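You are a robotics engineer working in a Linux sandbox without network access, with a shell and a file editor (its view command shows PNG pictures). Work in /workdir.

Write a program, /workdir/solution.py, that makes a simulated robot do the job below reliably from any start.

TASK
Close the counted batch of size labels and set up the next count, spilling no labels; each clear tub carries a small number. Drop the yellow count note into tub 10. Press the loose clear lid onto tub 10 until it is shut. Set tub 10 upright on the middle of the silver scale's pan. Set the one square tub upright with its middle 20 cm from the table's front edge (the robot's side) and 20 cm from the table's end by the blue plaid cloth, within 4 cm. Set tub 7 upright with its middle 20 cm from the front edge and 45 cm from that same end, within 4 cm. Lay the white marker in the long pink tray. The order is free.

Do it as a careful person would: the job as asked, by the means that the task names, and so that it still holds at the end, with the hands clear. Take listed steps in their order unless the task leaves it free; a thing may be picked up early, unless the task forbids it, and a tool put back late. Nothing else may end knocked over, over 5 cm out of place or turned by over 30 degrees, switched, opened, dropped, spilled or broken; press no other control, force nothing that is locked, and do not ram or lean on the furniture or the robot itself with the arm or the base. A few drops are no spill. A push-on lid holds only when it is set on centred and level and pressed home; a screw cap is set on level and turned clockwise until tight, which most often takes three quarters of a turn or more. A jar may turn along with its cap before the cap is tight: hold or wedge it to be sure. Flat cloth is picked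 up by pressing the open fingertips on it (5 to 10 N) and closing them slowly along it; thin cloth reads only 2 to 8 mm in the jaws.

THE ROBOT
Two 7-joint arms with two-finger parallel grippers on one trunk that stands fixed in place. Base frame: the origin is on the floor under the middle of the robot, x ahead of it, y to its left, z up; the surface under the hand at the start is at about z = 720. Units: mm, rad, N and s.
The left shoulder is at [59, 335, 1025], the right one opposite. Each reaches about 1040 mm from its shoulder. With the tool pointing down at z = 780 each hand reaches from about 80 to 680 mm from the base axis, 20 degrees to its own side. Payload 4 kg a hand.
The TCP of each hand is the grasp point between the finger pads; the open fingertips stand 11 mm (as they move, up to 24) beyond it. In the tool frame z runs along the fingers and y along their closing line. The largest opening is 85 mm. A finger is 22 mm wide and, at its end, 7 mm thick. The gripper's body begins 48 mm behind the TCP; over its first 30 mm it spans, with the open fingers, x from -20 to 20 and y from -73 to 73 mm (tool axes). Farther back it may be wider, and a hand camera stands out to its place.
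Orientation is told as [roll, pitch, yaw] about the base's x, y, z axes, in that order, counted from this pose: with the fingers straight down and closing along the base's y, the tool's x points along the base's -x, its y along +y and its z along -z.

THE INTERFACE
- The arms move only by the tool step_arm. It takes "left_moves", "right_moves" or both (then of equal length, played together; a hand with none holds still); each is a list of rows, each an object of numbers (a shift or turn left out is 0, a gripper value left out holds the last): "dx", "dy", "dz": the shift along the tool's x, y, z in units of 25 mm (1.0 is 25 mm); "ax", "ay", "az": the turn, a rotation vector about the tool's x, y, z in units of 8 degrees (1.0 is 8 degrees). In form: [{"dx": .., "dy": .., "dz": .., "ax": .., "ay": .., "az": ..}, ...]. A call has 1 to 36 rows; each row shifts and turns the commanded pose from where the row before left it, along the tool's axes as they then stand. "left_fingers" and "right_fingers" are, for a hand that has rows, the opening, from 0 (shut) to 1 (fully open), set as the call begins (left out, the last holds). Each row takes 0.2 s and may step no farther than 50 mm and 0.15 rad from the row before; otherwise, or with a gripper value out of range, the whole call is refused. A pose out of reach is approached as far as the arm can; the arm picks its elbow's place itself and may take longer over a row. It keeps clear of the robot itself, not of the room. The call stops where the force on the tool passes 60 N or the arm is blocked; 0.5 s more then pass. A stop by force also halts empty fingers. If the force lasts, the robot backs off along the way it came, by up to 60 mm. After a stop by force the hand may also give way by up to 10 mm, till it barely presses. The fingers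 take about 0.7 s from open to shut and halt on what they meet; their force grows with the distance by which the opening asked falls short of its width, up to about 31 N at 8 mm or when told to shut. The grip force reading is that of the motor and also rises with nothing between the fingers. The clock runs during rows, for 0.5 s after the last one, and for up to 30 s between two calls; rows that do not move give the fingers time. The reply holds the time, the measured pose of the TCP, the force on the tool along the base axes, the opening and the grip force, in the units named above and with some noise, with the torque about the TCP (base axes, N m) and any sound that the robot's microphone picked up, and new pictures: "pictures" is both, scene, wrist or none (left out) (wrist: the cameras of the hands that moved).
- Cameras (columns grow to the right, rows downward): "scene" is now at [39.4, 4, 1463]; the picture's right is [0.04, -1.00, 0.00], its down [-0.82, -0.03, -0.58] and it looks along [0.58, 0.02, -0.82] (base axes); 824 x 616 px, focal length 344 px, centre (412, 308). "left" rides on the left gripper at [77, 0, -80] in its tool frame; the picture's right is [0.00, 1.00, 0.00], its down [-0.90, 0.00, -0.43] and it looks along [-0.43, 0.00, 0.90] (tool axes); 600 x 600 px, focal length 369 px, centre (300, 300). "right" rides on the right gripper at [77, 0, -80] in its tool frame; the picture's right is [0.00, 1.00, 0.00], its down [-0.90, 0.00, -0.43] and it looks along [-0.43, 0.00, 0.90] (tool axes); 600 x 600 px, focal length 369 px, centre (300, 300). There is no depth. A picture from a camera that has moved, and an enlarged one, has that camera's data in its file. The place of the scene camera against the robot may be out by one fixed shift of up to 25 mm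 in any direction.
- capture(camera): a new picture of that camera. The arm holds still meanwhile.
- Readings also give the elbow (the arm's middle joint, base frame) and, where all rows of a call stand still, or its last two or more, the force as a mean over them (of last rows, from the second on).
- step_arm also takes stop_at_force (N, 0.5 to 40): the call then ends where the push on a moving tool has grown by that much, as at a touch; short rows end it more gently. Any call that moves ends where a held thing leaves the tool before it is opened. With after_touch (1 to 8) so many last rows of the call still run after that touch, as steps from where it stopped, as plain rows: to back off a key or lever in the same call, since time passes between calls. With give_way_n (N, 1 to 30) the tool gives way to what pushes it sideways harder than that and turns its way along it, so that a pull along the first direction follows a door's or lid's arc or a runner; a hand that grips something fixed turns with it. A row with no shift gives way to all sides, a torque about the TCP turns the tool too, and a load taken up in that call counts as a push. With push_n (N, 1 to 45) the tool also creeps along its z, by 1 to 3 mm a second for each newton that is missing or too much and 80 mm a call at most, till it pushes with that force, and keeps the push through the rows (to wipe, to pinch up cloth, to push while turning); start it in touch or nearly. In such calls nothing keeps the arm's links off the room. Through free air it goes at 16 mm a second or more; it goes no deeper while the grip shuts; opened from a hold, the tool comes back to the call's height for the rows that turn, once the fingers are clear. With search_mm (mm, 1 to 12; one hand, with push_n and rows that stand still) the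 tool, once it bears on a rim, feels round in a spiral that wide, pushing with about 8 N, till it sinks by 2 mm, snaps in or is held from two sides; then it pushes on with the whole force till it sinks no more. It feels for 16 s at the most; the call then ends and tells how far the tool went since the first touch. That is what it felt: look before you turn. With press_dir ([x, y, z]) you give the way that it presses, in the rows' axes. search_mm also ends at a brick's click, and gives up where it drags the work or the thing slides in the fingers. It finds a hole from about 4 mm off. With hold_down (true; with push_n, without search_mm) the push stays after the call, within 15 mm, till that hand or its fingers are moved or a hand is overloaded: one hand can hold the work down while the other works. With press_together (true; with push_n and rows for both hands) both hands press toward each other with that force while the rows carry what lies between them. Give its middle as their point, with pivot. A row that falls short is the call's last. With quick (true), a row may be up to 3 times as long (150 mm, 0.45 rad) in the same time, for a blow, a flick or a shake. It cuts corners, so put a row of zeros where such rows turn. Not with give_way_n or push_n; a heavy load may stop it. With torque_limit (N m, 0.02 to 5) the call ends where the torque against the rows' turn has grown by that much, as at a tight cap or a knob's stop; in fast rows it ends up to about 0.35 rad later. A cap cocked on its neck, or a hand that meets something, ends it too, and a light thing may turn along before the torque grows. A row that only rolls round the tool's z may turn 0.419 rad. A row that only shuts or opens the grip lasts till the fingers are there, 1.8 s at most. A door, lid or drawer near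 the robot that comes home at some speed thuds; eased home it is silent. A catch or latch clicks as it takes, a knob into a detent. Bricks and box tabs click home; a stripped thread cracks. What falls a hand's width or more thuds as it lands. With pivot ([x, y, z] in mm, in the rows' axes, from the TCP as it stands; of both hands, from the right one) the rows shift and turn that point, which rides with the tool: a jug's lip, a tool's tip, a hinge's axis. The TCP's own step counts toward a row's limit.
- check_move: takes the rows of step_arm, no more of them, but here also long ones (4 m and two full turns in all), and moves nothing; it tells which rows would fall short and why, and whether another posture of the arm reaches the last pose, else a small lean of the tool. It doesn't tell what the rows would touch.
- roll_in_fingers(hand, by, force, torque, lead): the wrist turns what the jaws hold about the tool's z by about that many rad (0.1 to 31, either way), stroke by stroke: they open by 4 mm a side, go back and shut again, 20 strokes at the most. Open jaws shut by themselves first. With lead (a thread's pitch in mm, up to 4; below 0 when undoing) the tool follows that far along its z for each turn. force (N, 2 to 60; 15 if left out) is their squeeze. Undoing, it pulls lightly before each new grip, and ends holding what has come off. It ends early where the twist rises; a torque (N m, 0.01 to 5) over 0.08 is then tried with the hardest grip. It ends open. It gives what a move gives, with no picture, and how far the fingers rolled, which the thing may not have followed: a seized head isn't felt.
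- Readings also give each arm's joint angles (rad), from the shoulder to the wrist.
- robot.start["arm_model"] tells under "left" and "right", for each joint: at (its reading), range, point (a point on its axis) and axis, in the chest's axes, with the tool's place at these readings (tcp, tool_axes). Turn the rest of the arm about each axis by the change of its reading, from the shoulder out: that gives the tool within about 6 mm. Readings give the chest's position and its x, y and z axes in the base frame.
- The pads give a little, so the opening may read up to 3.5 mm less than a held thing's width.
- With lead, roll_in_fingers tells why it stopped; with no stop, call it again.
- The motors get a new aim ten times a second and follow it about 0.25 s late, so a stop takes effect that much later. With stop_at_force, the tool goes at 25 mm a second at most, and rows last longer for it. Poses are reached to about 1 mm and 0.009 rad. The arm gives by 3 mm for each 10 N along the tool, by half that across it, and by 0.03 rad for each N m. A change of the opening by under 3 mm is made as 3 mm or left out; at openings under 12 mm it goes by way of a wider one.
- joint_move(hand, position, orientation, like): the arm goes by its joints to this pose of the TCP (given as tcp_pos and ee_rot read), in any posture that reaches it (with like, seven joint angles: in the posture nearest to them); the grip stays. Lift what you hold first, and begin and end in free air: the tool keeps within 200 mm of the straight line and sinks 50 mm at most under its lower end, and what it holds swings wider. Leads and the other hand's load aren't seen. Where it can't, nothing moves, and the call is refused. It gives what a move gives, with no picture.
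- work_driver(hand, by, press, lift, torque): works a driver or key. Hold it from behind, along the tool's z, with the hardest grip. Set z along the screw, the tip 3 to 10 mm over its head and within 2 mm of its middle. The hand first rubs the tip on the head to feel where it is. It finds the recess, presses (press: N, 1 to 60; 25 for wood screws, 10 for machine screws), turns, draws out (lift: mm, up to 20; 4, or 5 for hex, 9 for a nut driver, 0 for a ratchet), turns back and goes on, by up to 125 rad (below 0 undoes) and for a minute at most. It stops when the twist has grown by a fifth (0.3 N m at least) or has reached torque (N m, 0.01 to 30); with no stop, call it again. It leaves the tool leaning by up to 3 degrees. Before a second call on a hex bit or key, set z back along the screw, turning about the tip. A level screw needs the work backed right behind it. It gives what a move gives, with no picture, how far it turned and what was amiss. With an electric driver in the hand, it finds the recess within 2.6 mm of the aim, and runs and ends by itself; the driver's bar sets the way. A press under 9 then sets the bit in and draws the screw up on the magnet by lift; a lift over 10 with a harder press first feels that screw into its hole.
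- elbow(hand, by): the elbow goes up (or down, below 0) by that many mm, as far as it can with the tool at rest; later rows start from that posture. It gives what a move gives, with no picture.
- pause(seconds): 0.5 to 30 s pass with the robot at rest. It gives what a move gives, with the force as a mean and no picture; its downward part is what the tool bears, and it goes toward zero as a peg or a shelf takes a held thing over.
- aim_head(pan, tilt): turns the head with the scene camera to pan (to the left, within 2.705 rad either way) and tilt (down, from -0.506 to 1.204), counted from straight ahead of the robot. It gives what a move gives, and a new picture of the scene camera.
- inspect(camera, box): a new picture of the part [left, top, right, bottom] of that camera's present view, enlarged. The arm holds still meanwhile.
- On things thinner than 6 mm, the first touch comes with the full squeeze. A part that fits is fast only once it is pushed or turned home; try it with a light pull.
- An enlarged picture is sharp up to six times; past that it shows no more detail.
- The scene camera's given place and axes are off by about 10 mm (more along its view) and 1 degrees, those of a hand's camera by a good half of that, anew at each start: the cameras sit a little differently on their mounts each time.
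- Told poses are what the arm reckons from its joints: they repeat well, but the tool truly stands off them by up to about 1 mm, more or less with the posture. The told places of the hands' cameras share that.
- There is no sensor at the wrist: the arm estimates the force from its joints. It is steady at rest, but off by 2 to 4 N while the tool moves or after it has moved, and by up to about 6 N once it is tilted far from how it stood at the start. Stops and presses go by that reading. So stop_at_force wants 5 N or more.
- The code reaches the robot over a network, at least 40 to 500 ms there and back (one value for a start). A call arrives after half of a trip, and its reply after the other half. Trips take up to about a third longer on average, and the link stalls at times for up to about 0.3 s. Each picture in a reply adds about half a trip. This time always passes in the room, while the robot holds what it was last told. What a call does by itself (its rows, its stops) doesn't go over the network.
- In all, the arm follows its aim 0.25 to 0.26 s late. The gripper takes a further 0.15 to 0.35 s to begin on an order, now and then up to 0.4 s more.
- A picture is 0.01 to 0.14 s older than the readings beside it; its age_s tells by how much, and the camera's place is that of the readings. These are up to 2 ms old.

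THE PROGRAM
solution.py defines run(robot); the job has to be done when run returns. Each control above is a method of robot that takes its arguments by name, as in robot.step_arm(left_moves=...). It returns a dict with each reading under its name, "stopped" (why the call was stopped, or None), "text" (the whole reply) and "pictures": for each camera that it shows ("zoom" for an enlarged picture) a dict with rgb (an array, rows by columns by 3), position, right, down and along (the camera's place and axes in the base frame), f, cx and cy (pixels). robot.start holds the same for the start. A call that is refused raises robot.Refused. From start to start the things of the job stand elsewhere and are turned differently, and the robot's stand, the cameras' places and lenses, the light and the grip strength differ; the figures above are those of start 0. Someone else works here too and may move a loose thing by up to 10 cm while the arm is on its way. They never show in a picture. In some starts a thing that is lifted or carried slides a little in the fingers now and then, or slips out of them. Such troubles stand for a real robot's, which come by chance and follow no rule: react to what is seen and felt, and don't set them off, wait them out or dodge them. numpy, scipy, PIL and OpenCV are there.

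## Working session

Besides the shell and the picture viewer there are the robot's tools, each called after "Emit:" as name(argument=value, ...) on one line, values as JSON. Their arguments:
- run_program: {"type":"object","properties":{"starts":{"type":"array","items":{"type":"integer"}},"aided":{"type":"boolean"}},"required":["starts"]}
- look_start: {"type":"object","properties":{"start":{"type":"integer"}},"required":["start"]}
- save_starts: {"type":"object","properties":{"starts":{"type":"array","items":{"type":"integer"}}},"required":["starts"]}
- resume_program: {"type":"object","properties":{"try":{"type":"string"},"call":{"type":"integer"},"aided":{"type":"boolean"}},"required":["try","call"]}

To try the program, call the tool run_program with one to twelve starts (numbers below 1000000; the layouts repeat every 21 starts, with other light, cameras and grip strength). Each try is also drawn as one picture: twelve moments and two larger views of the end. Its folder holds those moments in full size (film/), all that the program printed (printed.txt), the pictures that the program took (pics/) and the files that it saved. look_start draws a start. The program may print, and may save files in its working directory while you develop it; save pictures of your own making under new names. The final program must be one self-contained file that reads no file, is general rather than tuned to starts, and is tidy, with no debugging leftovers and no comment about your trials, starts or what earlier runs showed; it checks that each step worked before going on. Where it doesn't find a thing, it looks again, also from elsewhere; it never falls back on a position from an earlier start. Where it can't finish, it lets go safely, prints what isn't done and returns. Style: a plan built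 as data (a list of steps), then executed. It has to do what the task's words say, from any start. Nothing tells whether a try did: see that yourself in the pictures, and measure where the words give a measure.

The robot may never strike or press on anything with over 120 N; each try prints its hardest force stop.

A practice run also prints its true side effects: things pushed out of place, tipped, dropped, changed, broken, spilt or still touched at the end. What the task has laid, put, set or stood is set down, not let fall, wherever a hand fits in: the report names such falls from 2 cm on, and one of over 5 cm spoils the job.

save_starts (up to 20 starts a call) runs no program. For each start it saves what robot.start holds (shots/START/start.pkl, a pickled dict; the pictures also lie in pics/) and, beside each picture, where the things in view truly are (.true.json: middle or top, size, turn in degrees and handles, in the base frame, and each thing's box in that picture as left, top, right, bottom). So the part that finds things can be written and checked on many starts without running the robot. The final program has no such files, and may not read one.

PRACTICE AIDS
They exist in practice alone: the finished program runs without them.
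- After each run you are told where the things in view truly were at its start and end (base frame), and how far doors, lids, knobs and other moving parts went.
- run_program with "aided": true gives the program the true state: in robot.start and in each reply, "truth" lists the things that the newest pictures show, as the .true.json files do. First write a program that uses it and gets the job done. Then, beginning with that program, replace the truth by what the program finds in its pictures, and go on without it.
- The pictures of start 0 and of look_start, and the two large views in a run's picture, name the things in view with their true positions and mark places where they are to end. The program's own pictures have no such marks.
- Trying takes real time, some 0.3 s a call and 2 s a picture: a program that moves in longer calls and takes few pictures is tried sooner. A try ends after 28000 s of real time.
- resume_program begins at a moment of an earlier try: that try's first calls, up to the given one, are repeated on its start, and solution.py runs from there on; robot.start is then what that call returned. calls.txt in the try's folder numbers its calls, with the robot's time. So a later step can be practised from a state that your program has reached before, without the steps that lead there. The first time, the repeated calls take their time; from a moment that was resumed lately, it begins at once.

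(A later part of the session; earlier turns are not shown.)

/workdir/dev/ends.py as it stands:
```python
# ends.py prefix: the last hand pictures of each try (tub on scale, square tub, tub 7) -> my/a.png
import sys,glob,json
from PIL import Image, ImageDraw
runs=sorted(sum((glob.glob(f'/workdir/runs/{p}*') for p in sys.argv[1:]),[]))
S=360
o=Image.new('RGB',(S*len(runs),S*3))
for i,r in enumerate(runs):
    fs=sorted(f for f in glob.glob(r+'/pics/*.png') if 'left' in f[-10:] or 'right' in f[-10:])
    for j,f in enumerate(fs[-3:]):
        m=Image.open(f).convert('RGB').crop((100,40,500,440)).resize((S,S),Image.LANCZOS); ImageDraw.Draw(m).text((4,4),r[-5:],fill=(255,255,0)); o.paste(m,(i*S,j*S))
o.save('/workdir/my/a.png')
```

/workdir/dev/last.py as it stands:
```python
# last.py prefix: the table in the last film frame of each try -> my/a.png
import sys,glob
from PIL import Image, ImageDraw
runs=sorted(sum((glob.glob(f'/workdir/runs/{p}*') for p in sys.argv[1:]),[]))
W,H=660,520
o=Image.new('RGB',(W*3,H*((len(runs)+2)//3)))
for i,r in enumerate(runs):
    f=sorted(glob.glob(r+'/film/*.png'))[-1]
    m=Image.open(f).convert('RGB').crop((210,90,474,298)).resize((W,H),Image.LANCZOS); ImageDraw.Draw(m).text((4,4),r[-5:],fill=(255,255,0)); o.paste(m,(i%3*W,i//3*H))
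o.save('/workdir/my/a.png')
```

Emit:
run_program(starts=[126000,126001,126003,126007,126011,126019])

```text
start 126000: the program ran to its end; ended at 722 s after 319 calls; force stops 0; side effects: none; picture: runs/107_start126000/film.png
truly, at the start (base frame, mm): count note middle [490.0, 260.0, 721.0], its own corners [[461.0, 273.0, 722.0], [476.0, 232.0, 722.0], [519.0, 247.0, 720.0], [504.0, 288.0, 720.0]], 100% lying open; number 10 tub middle [490.0, 40.0, 749.0], turned -90.0 degrees; kitchen scale pan top [438.0, -300.0, 738.0], turned -90.0 degrees; marker pen middle [684.0, 8.0, 727.0], turned -37.0 degrees; pen tray top [575.0, -299.0, 724.0], turned 92.0 degrees; number 7 tub middle [778.0, -84.0, 742.0], turned -101.0 degrees; square number 8 tub middle [700.0, 206.0, 756.0], turned -90.0 degrees; xxxl size label middle [650.0, 214.0, 729.0], its own corners [[659.0, 224.0, 730.0], [645.0, 227.0, 729.0], [641.0, 203.0, 728.0], [654.0, 201.0, 730.0]], 100% lying open; xxxl size label middle [642.0, 182.0, 728.0], its own corners [[648.0, 194.0, 730.0], [636.0, 193.0, 725.0], [635.0, 170.0, 726.0], [648.0, 170.0, 733.0]], 100% lying open; xxxl size label middle [647.0, 243.0, 727.0], its own corners [[653.0, 256.0, 725.0], [639.0, 254.0, 725.0], [642.0, 230.0, 727.0], [656.0, 232.0, 728.0]], 100% lying open; xxxl size label middle [655.0, 236.0, 730.0], its own corners [[659.0, 222.0, 731.0], [668.0, 232.0, 733.0], [652.0, 249.0, 728.0], [642.0, 239.0, 728.0]], 100% lying open; xxxl size label middle [657.0, 208.0, 731.0], its own corners [[649.0, 197.0, 732.0], [643.0, 209.0, 732.0], [665.0, 219.0, 730.0], [671.0, 206.0, 730.0]], 100% lying open; xxl size label middle [651.0, 198.0, 727.0], its own corners [[653.0, 184.0, 726.0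], [640.0, 190.0, 725.0], [649.0, 212.0, 728.0], [662.0, 206.0, 728.0]], 100% lying open; xxxl size label middle [648.0, 174.0, 729.0], its own corners [[644.0, 187.0, 727.0], [657.0, 185.0, 731.0], [653.0, 161.0, 731.0], [640.0, 163.0, 728.0]], 100% lying open; xxxl size label middle [661.0, 207.0, 732.0], its own corners [[648.0, 205.0, 733.0], [657.0, 194.0, 734.0], [675.0, 210.0, 730.0], [665.0, 221.0, 731.0]], 100% lying open; xxxl size label middle [649.0, 176.0, 728.0], its own corners [[659.0, 167.0, 730.0], [662.0, 181.0, 730.0], [640.0, 185.0, 725.0], [637.0, 172.0, 725.0]], 100% lying open
truly, at the end (base frame, mm): count note middle [454.0, -293.0, 743.0], its own corners [[482.0, -307.0, 742.0], [441.0, -322.0, 742.0], [426.0, -278.0, 742.0], [467.0, -264.0, 742.0]], 100% lying open; number 10 tub middle [438.0, -302.0, 767.0], turned -90.0 degrees; kitchen scale pan top [438.0, -300.0, 738.0], turned -90.0 degrees; marker pen middle [574.0, -298.0, 731.0], turned 2.0 degrees; pen tray top [573.0, -299.0, 724.0], turned 92.0 degrees; number 7 tub middle [483.0, 49.0, 742.0], turned -102.0 degrees; square number 8 tub middle [482.0, 299.0, 756.0], turned -90.0 degrees; tub lid middle [438.0, -302.0, 795.0], turned -90.0 degrees; kitchen scale tare button middle [334.0, -355.0, 739.0], slid to -0.0 (shut 0.0, open 2.0); xxxl size label middle [463.0, 354.0, 729.0], its own corners [[451.0, 361.0, 729.0], [452.0, 347.0, 730.0], [476.0, 347.0, 728.0], [475.0, 361.0, 727.0]], 100% lying open; xxxl size label middle [446.0, 349.0, 728.0], its own corners [[436.0, 359.0, 726.0], [433.0, 345.0, 727.0], [456.0, 340.0, 729.0], [459.0, 354.0, 728.0]], 100% lying open; xxxl size label middle [482.0, 350.0, 730.0], its own corners [[494.0, 358.0, 729.0], [482.0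, 364.0, 726.0], [470.0, 343.0, 730.0], [483.0, 337.0, 734.0]], 100% lying open; xxxl size label middle [459.0, 340.0, 730.0], its own corners [[473.0, 339.0, 730.0], [465.0, 328.0, 729.0], [445.0, 341.0, 731.0], [454.0, 353.0, 732.0]], 100% lying open; count slip middle [578.0, -481.0, 724.0], its own corners [[590.0, -489.0, 725.0], [584.0, -468.0, 725.0], [566.0, -473.0, 725.0], [572.0, -494.0, 725.0]], 100% lying open; xxxl size label middle [436.0, 330.0, 730.0], its own corners [[440.0, 317.0, 731.0], [449.0, 327.0, 732.0], [432.0, 344.0, 728.0], [423.0, 333.0, 728.0]], 100% lying open; xxxl size label middle [468.0, 329.0, 731.0], its own corners [[454.0, 331.0, 731.0], [463.0, 342.0, 732.0], [482.0, 327.0, 730.0], [473.0, 316.0, 730.0]], 100% lying open
truly, parts that move: kitchen scale tare button slides from 0 (shut) to 2 (open) mm: -0 at the start, -0 to -0 on the way, -0 at the end
All steps are done.

start 126001: the program ran to its end; ended at 664 s after 326 calls; force stops 0; side effects: none; picture: runs/107_start126001/film.png
truly, at the start (base frame, mm): count note middle [540.0, 310.0, 721.0], its own corners [[511.0, 323.0, 722.0], [526.0, 282.0, 722.0], [569.0, 297.0, 720.0], [554.0, 338.0, 720.0]], 100% lying open; number 10 tub middle [482.0, 89.0, 749.0], turned 14.0 degrees; kitchen scale pan top [488.0, -250.0, 738.0], turned -90.0 degrees; marker pen middle [734.0, 58.0, 727.0], turned -37.0 degrees; pen tray top [625.0, -185.0, 724.0], turned -90.0 degrees; number 7 tub middle [828.0, -34.0, 742.0], turned -101.0 degrees; square number 8 tub middle [750.0, 256.0, 756.0], turned -90.0 degrees; kitchen scale middle [470.0, -250.0, 729.0], turned -90.0 degrees; tub lid middle [500.0, -70.0, 723.0], turned -90.0 degrees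; long pink tray middle [625.0, -185.0, 725.0], turned -90.0 degrees; kitchen scale tare button middle [384.0, -305.0, 739.0], slid to -0.0 (shut 0.0, open 2.0); count slip middle [626.0, -3.0, 724.0], its own corners [[615.0, 5.0, 725.0], [620.0, -16.0, 725.0], [638.0, -12.0, 725.0], [633.0, 10.0, 725.0]], 100% lying open; xxxl size label middle [692.0, 232.0, 728.0], its own corners [[699.0, 244.0, 730.0], [686.0, 243.0, 725.0], [685.0, 220.0, 726.0], [698.0, 220.0, 733.0]], 100% lying open; xxxl size label middle [700.0, 264.0, 729.0], its own corners [[709.0, 274.0, 730.0], [695.0, 277.0, 729.0], [691.0, 253.0, 728.0], [704.0, 251.0, 730.0]], 100% lying open; xxxl size label middle [698.0, 224.0, 729.0], its own corners [[694.0, 237.0, 727.0], [707.0, 235.0, 731.0], [703.0, 211.0, 731.0], [690.0, 213.0, 728.0]], 100% lying open; xxxl size label middle [698.0, 293.0, 727.0], its own corners [[703.0, 306.0, 725.0], [689.0, 304.0, 725.0], [692.0, 280.0, 727.0], [706.0, 282.0, 728.0]], 100% lying open
truly, at the end (base frame, mm): count note middle [470.0, -293.0, 747.0], its own corners [[493.0, -314.0, 743.0], [492.0, -270.0, 747.0], [447.0, -272.0, 754.0], [449.0, -316.0, 750.0]], 100% lying open; number 10 tub middle [487.0, -249.0, 767.0], turned 1.0 degrees; kitchen scale pan top [488.0, -250.0, 738.0], turned -90.0 degrees; marker pen middle [623.0, -188.0, 731.0], turned 0.0 degrees; pen tray top [621.0, -185.0, 724.0], turned -90.0 degrees; number 7 tub middle [531.0, 100.0, 742.0], turned -101.0 degrees; square number 8 tub middle [533.0, 350.0, 756.0], turned -90.0 degrees; xxxl size label middle [481.0, 386.0, 727.0], its own corners [[486.0, 399.0, 725.0], [472.0, 397.0, 725.0], [476.0, 373.0, 727.0], [490.0, 375.0, 728.0]], 100% lying open; xxxl size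 label middle [515.0, 404.0, 729.0], its own corners [[502.0, 410.0, 729.0], [503.0, 396.0, 730.0], [527.0, 398.0, 728.0], [526.0, 412.0, 727.0]], 100% lying open; xxxl size label middle [488.0, 380.0, 730.0], its own corners [[491.0, 367.0, 731.0], [501.0, 377.0, 732.0], [484.0, 393.0, 728.0], [474.0, 384.0, 728.0]], 100% lying open; xxxl size label middle [484.0, 376.0, 726.0], its own corners [[495.0, 368.0, 726.0], [483.0, 362.0, 728.0], [472.0, 383.0, 725.0], [485.0, 389.0, 726.0]], 100% lying open; xxxl size label middle [497.0, 377.0, 729.0], its own corners [[506.0, 367.0, 729.0], [510.0, 380.0, 730.0], [487.0, 387.0, 728.0], [483.0, 374.0, 729.0]], 100% lying open; xxxl size label middle [500.0, 375.0, 729.0], its own corners [[487.0, 369.0, 729.0], [499.0, 361.0, 729.0], [512.0, 381.0, 729.0], [501.0, 389.0, 729.0]], 100% lying open; xxxl size label middle [533.0, 401.0, 730.0], its own corners [[545.0, 408.0, 729.0], [533.0, 414.0, 726.0], [522.0, 393.0, 730.0], [534.0, 387.0, 734.0]], 100% lying open; xxxl size label middle [520.0, 379.0, 731.0], its own corners [[506.0, 381.0, 731.0], [515.0, 392.0, 732.0], [533.0, 377.0, 730.0], [525.0, 366.0, 730.0]], 100% lying open; xxxl size label middle [483.0, 357.0, 729.0], its own corners [[492.0, 367.0, 730.0], [478.0, 370.0, 728.0], [474.0, 346.0, 728.0], [488.0, 344.0, 731.0]], 100% lying open
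truly, parts that move: kitchen scale tare button slides from 0 (shut) to 2 (open) mm: -0 at the start, -0 to -0 on the way, -0 at the end
set the square tub in its place: the square tub is no longer where it was
All steps are done.

start 126003: the program ran to its end; ended at 629 s after 324 calls; force stops 0; side effects: none; picture: runs/107_start126003/film.png
truly, at the start (base frame, mm): count note middle [490.0, 310.0, 721.0], its own corners [[461.0, 323.0, 722.0], [476.0, 282.0, 722.0], [519.0, 297.0, 720.0], [504.0, 338.0, 720.0]], 100% lying open; number 10 tub middle [378.0, 97.0, 749.0], turned -96.0 degrees; kitchen scale pan top [438.0, -250.0, 738.0], turned -90.0 degrees; marker pen middle [684.0, 58.0, 727.0], turned -37.0 degrees; pen tray top [575.0, -185.0, 724.0], turned -90.0 degrees; number 7 tub middle [778.0, -34.0, 742.0], turned -101.0 degrees; square number 8 tub middle [700.0, 256.0, 756.0], turned -90.0 degrees; xxxl size label middle [648.0, 293.0, 727.0], its own corners [[653.0, 306.0, 725.0], [639.0, 304.0, 725.0], [642.0, 280.0, 727.0], [656.0, 282.0, 728.0]], 100% lying open; xxxl size label middle [655.0, 286.0, 730.0], its own corners [[659.0, 272.0, 731.0], [668.0, 282.0, 733.0], [652.0, 299.0, 728.0], [642.0, 289.0, 728.0]], 100% lying open; xxxl size label middle [650.0, 264.0, 729.0], its own corners [[659.0, 274.0, 730.0], [645.0, 277.0, 729.0], [641.0, 253.0, 728.0], [654.0, 251.0, 730.0]], 100% lying open; xxxl size label middle [657.0, 258.0, 731.0], its own corners [[649.0, 247.0, 732.0], [643.0, 259.0, 732.0], [665.0, 269.0, 730.0], [671.0, 256.0, 730.0]], 100% lying open; xxxl size label middle [661.0, 257.0, 732.0], its own corners [[648.0, 255.0, 733.0], [657.0, 244.0, 734.0], [675.0, 260.0, 730.0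], [665.0, 271.0, 731.0]], 100% lying open; xxxl size label middle [663.0, 284.0, 729.0], its own corners [[672.0, 273.0, 729.0], [677.0, 287.0, 730.0], [654.0, 294.0, 728.0], [650.0, 280.0, 729.0]], 100% lying open; xxxl size label middle [664.0, 306.0, 728.0], its own corners [[653.0, 315.0, 727.0], [651.0, 301.0, 728.0], [674.0, 297.0, 729.0], [677.0, 310.0, 728.0]], 100% lying open; xxxl size label middle [642.0, 232.0, 728.0], its own corners [[649.0, 244.0, 730.0], [636.0, 243.0, 725.0], [635.0, 220.0, 726.0], [648.0, 220.0, 733.0]], 100% lying open; xxl size label middle [651.0, 248.0, 727.0], its own corners [[653.0, 234.0, 726.0], [640.0, 240.0, 725.0], [649.0, 262.0, 728.0], [662.0, 256.0, 728.0]], 100% lying open
truly, at the end (base frame, mm): count note middle [462.0, -268.0, 748.0], its own corners [[484.0, -247.0, 754.0], [442.0, -244.0, 744.0], [438.0, -289.0, 744.0], [481.0, -292.0, 754.0]], 100% lying open; number 10 tub middle [436.0, -251.0, 767.0], turned -91.0 degrees; kitchen scale pan top [438.0, -250.0, 738.0], turned -90.0 degrees; marker pen middle [576.0, -189.0, 731.0], turned 1.0 degrees; pen tray top [575.0, -185.0, 724.0], turned -90.0 degrees; number 7 tub middle [481.0, 101.0, 742.0], turned -101.0 degrees; square number 8 tub middle [483.0, 348.0, 756.0], turned -90.0 degrees; xxxl size label middle [447.0, 398.0, 728.0], its own corners [[437.0, 408.0, 727.0], [434.0, 394.0, 728.0], [457.0, 389.0, 729.0], [460.0, 403.0, 728.0]], 100% lying open; xxxl size label middle [464.0, 403.0, 729.0], its own corners [[452.0, 409.0, 729.0], [453.0, 395.0, 730.0], [477.0, 397.0, 728.0], [476.0, 411.0, 727.0]], 100% lying open; xxxl size label middle [461.0, 389.0, 730.0], its own corners [[474.0, 388.0, 729.0], [467.0, 376.0, 729.0], [447.0, 390.0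, 731.0], [455.0, 401.0, 732.0]], 100% lying open; xxxl size label middle [430.0, 385.0, 727.0], its own corners [[435.0, 398.0, 725.0], [421.0, 396.0, 725.0], [425.0, 372.0, 727.0], [439.0, 374.0, 728.0]], 100% lying open; xxxl size label middle [437.0, 379.0, 730.0], its own corners [[441.0, 365.0, 731.0], [451.0, 376.0, 732.0], [434.0, 392.0, 728.0], [424.0, 382.0, 728.0]], 100% lying open; xxxl size label middle [483.0, 399.0, 730.0], its own corners [[494.0, 407.0, 728.0], [481.0, 412.0, 726.0], [473.0, 390.0, 731.0], [486.0, 385.0, 734.0]], 100% lying open; xxxl size label middle [452.0, 390.0, 726.0], its own corners [[440.0, 397.0, 726.0], [440.0, 383.0, 726.0], [463.0, 383.0, 726.0], [464.0, 397.0, 726.0]], 100% lying open; xxxl size label middle [446.0, 376.0, 729.0], its own corners [[456.0, 366.0, 729.0], [460.0, 379.0, 730.0], [437.0, 386.0, 728.0], [433.0, 373.0, 729.0]], 100% lying open; xxxl size label middle [434.0, 374.0, 726.0], its own corners [[445.0, 367.0, 726.0], [432.0, 361.0, 728.0], [422.0, 382.0, 725.0], [435.0, 388.0, 726.0]], 100% lying open
truly, parts that move: kitchen scale tare button slides from 0 (shut) to 2 (open) mm: -0 at the start, -0 to -0 on the way, -0 at the end
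All steps are done.

start 126007: the program ran to its end; ended at 739 s after 353 calls; force stops 0; side effects: none; picture: runs/107_start126007/film.png
truly, at the start (base frame, mm): count note middle [490.0, 310.0, 721.0], its own corners [[461.0, 323.0, 722.0], [476.0, 282.0, 722.0], [519.0, 297.0, 720.0], [504.0, 338.0, 720.0]], 100% lying open; number 10 tub middle [380.0, 99.0, 749.0], turned -123.0 degrees; kitchen scale pan top [438.0, -250.0, 738.0], turned -90.0 degrees; marker pen middle [684.0, 58.0, 727.0], turned -37.0 degrees; pen tray top [575.0, -185.0, 724.0], turned -90.0 degrees; number 7 tub middle [778.0, -34.0, 742.0], turned -101.0 degrees; work table top [665.0, -300.0, 720.0], turned -90.0 degrees; square number 8 tub middle [700.0, 256.0, 756.0], turned -90.0 degrees; xxxl size label middle [648.0, 293.0, 727.0], its own corners [[653.0, 306.0, 725.0], [639.0, 304.0, 725.0], [642.0, 280.0, 727.0], [656.0, 282.0, 728.0]], 100% lying open; xxxl size label middle [655.0, 286.0, 730.0], its own corners [[659.0, 272.0, 731.0], [668.0, 282.0, 733.0], [652.0, 299.0, 728.0], [642.0, 289.0, 728.0]], 100% lying open; xxxl size label middle [664.0, 306.0, 728.0], its own corners [[653.0, 315.0, 727.0], [651.0, 301.0, 728.0], [674.0, 297.0, 729.0], [677.0, 310.0, 728.0]], 100% lying open; xxxl size label middle [650.0, 282.0, 726.0], its own corners [[662.0, 274.0, 726.0], [649.0, 269.0, 728.0], [639.0, 290.0, 725.0], [652.0, 296.0, 726.0]], 100% lying open; xxxl size label middle [663.0, 284.0, 729.0], its own corners [[672.0, 273.0, 729.0], [677.0, 287.0, 730.0], [654.0, 294.0, 728.0], [650.0, 280.0, 729.0]], 100% lying open; xxxl size label middle [650.0, 264.0, 729.0], its own corners [[659.0, 274.0, 730.0], [645.0, 277.0, 729.0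], [641.0, 253.0, 728.0], [654.0, 251.0, 730.0]], 100% lying open; xxxl size label middle [676.0, 297.0, 730.0], its own corners [[690.0, 296.0, 730.0], [682.0, 284.0, 729.0], [662.0, 298.0, 731.0], [671.0, 310.0, 732.0]], 100% lying open; xxxl size label middle [668.0, 298.0, 726.0], its own corners [[656.0, 305.0, 726.0], [656.0, 291.0, 726.0], [680.0, 291.0, 726.0], [680.0, 305.0, 726.0]], 100% lying open
truly, at the end (base frame, mm): count note middle [405.0, -254.0, 743.0], its own corners [[403.0, -222.0, 742.0], [437.0, -250.0, 743.0], [407.0, -285.0, 743.0], [374.0, -257.0, 742.0]], 100% lying open; number 10 tub middle [438.0, -246.0, 767.0], turned -89.0 degrees; kitchen scale pan top [438.0, -250.0, 738.0], turned -90.0 degrees; marker pen middle [577.0, -189.0, 731.0], turned 1.0 degrees; pen tray top [576.0, -185.0, 724.0], turned -90.0 degrees; number 7 tub middle [481.0, 100.0, 742.0], turned -101.0 degrees; work table top [665.0, -300.0, 720.0], turned -90.0 degrees; square number 8 tub middle [484.0, 349.0, 756.0], turned -90.0 degrees; xxxl size label middle [448.0, 399.0, 728.0], its own corners [[438.0, 408.0, 726.0], [435.0, 395.0, 728.0], [459.0, 390.0, 729.0], [461.0, 404.0, 728.0]], 100% lying open; xxxl size label middle [466.0, 404.0, 729.0], its own corners [[454.0, 410.0, 729.0], [454.0, 397.0, 730.0], [478.0, 398.0, 728.0], [477.0, 412.0, 727.0]], 100% lying open; xxxl size label middle [452.0, 395.0, 727.0], its own corners [[465.0, 389.0, 728.0], [453.0, 381.0, 727.0], [440.0, 401.0, 726.0], [452.0, 409.0, 726.0]], 100% lying open; xxxl size label middle [462.0, 390.0, 730.0], its own corners [[476.0, 389.0, 730.0], [468.0, 378.0, 729.0], [448.0, 391.0, 731.0], [456.0, 403.0, 732.0]], 100% lying open; xxxl size label middle [432.0, 386.0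, 727.0], its own corners [[437.0, 399.0, 725.0], [423.0, 397.0, 725.0], [427.0, 373.0, 727.0], [441.0, 376.0, 728.0]], 100% lying open; xxxl size label middle [439.0, 380.0, 730.0], its own corners [[443.0, 367.0, 731.0], [452.0, 377.0, 732.0], [435.0, 393.0, 728.0], [426.0, 383.0, 728.0]], 100% lying open; xxxl size label middle [484.0, 400.0, 730.0], its own corners [[496.0, 408.0, 729.0], [484.0, 413.0, 726.0], [473.0, 392.0, 730.0], [486.0, 387.0, 734.0]], 100% lying open; xxxl size label middle [453.0, 391.0, 726.0], its own corners [[441.0, 398.0, 726.0], [441.0, 384.0, 726.0], [465.0, 384.0, 726.0], [465.0, 398.0, 726.0]], 100% lying open
truly, parts that move: kitchen scale tare button slides from 0 (shut) to 2 (open) mm: -0 at the start, -0 to -0 on the way, -0 at the end
All steps are done.

start 126011: the program ran to its end; ended at 631 s after 314 calls; force stops 0; side effects: none; picture: runs/107_start126011/film.png
truly, at the start (base frame, mm): count note middle [540.0, 260.0, 721.0], its own corners [[511.0, 273.0, 722.0], [526.0, 232.0, 722.0], [569.0, 247.0, 720.0], [554.0, 288.0, 720.0]], 100% lying open; number 10 tub middle [482.0, 59.0, 749.0], turned -152.0 degrees; kitchen scale pan top [488.0, -300.0, 738.0], turned -90.0 degrees; marker pen middle [734.0, 8.0, 727.0], turned -37.0 degrees; pen tray top [625.0, -235.0, 724.0], turned -90.0 degrees; number 7 tub middle [828.0, -84.0, 742.0], turned -101.0 degrees; square number 8 tub middle [750.0, 206.0, 756.0], turned -90.0 degrees; tub lid middle [500.0, -120.0, 723.0], turned -90.0 degrees; long pink tray middle [625.0, -235.0, 725.0], turned -90.0 degrees; kitchen scale middle [470.0, -300.0, 729.0], turned -90.0 degrees; count slip middle [626.0, -53.0, 724.0], its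 own corners [[615.0, -45.0, 725.0], [620.0, -66.0, 725.0], [638.0, -62.0, 725.0], [633.0, -40.0, 725.0]], 100% lying open; tape tag middle [683.0, -40.0, 721.0], turned -72.0 degrees; kitchen scale tare button middle [384.0, -355.0, 739.0], slid to -0.0 (shut 0.0, open 2.0); eraser middle [754.0, -38.0, 723.0], turned -57.0 degrees; stray blank label middle [752.0, -8.0, 721.0], its own corners [[740.0, -15.0, 721.0], [752.0, -22.0, 721.0], [764.0, -1.0, 721.0], [751.0, 6.0, 721.0]], 100% lying open; xxxl size label middle [697.0, 243.0, 727.0], its own corners [[703.0, 256.0, 725.0], [689.0, 254.0, 725.0], [692.0, 230.0, 727.0], [706.0, 232.0, 728.0]], 100% lying open
truly, at the end (base frame, mm): count note middle [501.0, -369.0, 770.0], its own corners [[516.0, -363.0, 742.0], [474.0, -364.0, 754.0], [486.0, -374.0, 797.0], [528.0, -373.0, 785.0]], 29% lying open; number 10 tub middle [486.0, -301.0, 767.0], turned 178.0 degrees; kitchen scale pan top [488.0, -300.0, 738.0], turned -90.0 degrees; marker pen middle [627.0, -237.0, 731.0], turned 0.0 degrees; pen tray top [625.0, -235.0, 724.0], turned -90.0 degrees; number 7 tub middle [533.0, 54.0, 742.0], turned -101.0 degrees; square number 8 tub middle [531.0, 300.0, 756.0], turned -90.0 degrees; tub lid middle [485.0, -301.0, 796.0], turned 180.0 degrees; kitchen scale tare button middle [384.0, -355.0, 739.0], slid to -0.0 (shut 0.0, open 2.0); xxxl size label middle [495.0, 349.0, 728.0], its own corners [[485.0, 358.0, 727.0], [482.0, 344.0, 728.0], [506.0, 340.0, 729.0], [508.0, 354.0, 728.0]], 100% lying open; xxxl size label middle [513.0, 354.0, 729.0], its own corners [[500.0, 360.0, 729.0], [501.0, 346.0, 730.0], [525.0, 348.0, 728.0], [524.0, 362.0, 727.0]], 100% lying open; xxxl size label middle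 [479.0, 336.0, 727.0], its own corners [[484.0, 349.0, 725.0], [470.0, 347.0, 725.0], [474.0, 323.0, 727.0], [488.0, 325.0, 728.0]], 100% lying open; xxxl size label middle [486.0, 330.0, 730.0], its own corners [[489.0, 316.0, 731.0], [499.0, 326.0, 732.0], [482.0, 343.0, 728.0], [472.0, 333.0, 728.0]], 100% lying open; xxxl size label middle [509.0, 340.0, 730.0], its own corners [[523.0, 339.0, 730.0], [515.0, 327.0, 729.0], [495.0, 341.0, 731.0], [503.0, 352.0, 732.0]], 100% lying open; xxxl size label middle [500.0, 341.0, 726.0], its own corners [[488.0, 348.0, 726.0], [488.0, 334.0, 726.0], [512.0, 334.0, 726.0], [512.0, 348.0, 726.0]], 100% lying open; xxxl size label middle [532.0, 351.0, 730.0], its own corners [[543.0, 358.0, 729.0], [531.0, 364.0, 726.0], [520.0, 343.0, 731.0], [532.0, 337.0, 734.0]], 100% lying open
truly, parts that move: kitchen scale tare button slides from 0 (shut) to 2 (open) mm: -0 at the start, -0 to -0 on the way, -0 at the end
All steps are done.

start 126019: the program ran to its end; ended at 610 s after 318 calls; force stops 0; side effects: none; picture: runs/107_start126019/film.png
truly, at the start (base frame, mm): count note middle [540.0, 310.0, 721.0], its own corners [[511.0, 323.0, 722.0], [526.0, 282.0, 722.0], [569.0, 297.0, 720.0], [554.0, 338.0, 720.0]], 100% lying open; number 10 tub middle [465.0, 86.0, 749.0], turned -118.0 degrees; kitchen scale pan top [488.0, -250.0, 738.0], turned -90.0 degrees; marker pen middle [734.0, 58.0, 727.0], turned -37.0 degrees; pen tray top [625.0, -185.0, 724.0], turned -90.0 degrees; number 7 tub middle [828.0, -34.0, 742.0], turned -101.0 degrees; square number 8 tub middle [750.0, 256.0, 756.0], turned -90.0 degrees; tub lid middle [500.0, -70.0, 723.0], turned -90.0 degrees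; xxxl size label middle [698.0, 293.0, 727.0], its own corners [[703.0, 306.0, 725.0], [689.0, 304.0, 725.0], [692.0, 280.0, 727.0], [706.0, 282.0, 728.0]], 100% lying open; xxxl size label middle [705.0, 286.0, 730.0], its own corners [[709.0, 272.0, 731.0], [718.0, 282.0, 733.0], [702.0, 299.0, 728.0], [692.0, 289.0, 728.0]], 100% lying open; xxxl size label middle [700.0, 264.0, 729.0], its own corners [[709.0, 274.0, 730.0], [695.0, 277.0, 729.0], [691.0, 253.0, 728.0], [704.0, 251.0, 730.0]], 100% lying open; xxxl size label middle [714.0, 306.0, 728.0], its own corners [[703.0, 315.0, 727.0], [701.0, 301.0, 728.0], [724.0, 297.0, 729.0], [727.0, 310.0, 728.0]], 100% lying open; xxxl size label middle [707.0, 258.0, 731.0], its own corners [[699.0, 247.0, 732.0], [693.0, 259.0, 732.0], [715.0, 269.0, 730.0], [721.0, 256.0, 730.0]], 100% lying open; kitchen scale middle [470.0, -250.0, 729.0], turned -90.0 degrees; xxxl size label middle [711.0, 257.0, 732.0], its own corners [[698.0, 254.0, 733.0], [707.0, 244.0, 734.0], [725.0, 260.0, 730.0], [715.0, 271.0, 731.0]], 100% lying open; xxxl size label middle [716.0, 282.0, 729.0], its own corners [[704.0, 276.0, 729.0], [715.0, 268.0, 729.0], [729.0, 287.0, 728.0], [718.0, 295.0, 729.0]], 100% lying open
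truly, at the end (base frame, mm): count note middle [534.0, -268.0, 762.0], its own corners [[509.0, -267.0, 744.0], [547.0, -290.0, 742.0], [558.0, -271.0, 782.0], [520.0, -249.0, 783.0]], 60% lying open; number 10 tub middle [488.0, -251.0, 767.0], turned -90.0 degrees; kitchen scale pan top [488.0, -250.0, 738.0], turned -90.0 degrees; marker pen middle [625.0, -189.0, 731.0], turned 0.0 degrees; pen tray top [624.0, -185.0, 724.0], turned -90.0 degrees; number 7 tub middle [533.0, 102.0, 742.0], turned -101.0 degrees; square number 8 tub middle [533.0, 349.0, 756.0], turned -89.0 degrees; xxxl size label middle [497.0, 398.0, 728.0], its own corners [[486.0, 407.0, 727.0], [484.0, 394.0, 728.0], [507.0, 389.0, 729.0], [510.0, 403.0, 728.0]], 100% lying open; xxxl size label middle [481.0, 385.0, 727.0], its own corners [[486.0, 398.0, 725.0], [472.0, 396.0, 725.0], [476.0, 372.0, 727.0], [490.0, 375.0, 728.0]], 100% lying open; xxxl size label middle [514.0, 403.0, 729.0], its own corners [[502.0, 410.0, 729.0], [503.0, 396.0, 730.0], [527.0, 397.0, 728.0], [526.0, 411.0, 727.0]], 100% lying open; xxxl size label middle [488.0, 379.0, 730.0], its own corners [[491.0, 366.0, 731.0], [501.0, 376.0, 732.0], [484.0, 392.0, 728.0], [474.0, 382.0, 728.0]], 100% lying open; xxxl size label middle [511.0, 389.0, 730.0], its own corners [[525.0, 388.0, 730.0], [517.0, 377.0, 729.0], [497.0, 390.0, 731.0], [505.0, 401.0, 732.0]], 100% lying open; xxxl size label middle [484.0, 375.0, 726.0], its own corners [[495.0, 367.0, 726.0], [483.0, 361.0, 728.0], [472.0, 382.0, 725.0], [485.0, 389.0, 726.0]], 100% lying open; xxxl size label middle [497.0, 376.0, 729.0], its own corners [[506.0, 366.0, 729.0], [510.0, 379.0, 730.0], [487.0, 386.0, 728.0], [483.0, 373.0, 729.0]], 100%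 lying open; xxxl size label middle [500.0, 374.0, 728.0], its own corners [[487.0, 368.0, 729.0], [499.0, 360.0, 729.0], [512.0, 380.0, 728.0], [501.0, 388.0, 729.0]], 100% lying open; xxxl size label middle [533.0, 400.0, 730.0], its own corners [[544.0, 409.0, 728.0], [531.0, 412.0, 726.0], [523.0, 390.0, 731.0], [536.0, 387.0, 734.0]], 100% lying open
truly, parts that move: kitchen scale tare button slides from 0 (shut) to 2 (open) mm: -0 at the start, -0 to -0 on the way, -0 at the end
All steps are done.
```

```bash
cd /workdir && python3 dev/ends.py 107 && cp my/a.png my/ends107.png && python3 dev/last.py 107 && cp my/a.png my/last107.png; python3 dev/loose.py 107; cp my/a.png my/loose107.png
```

```text
6 runs 9 blobs
```

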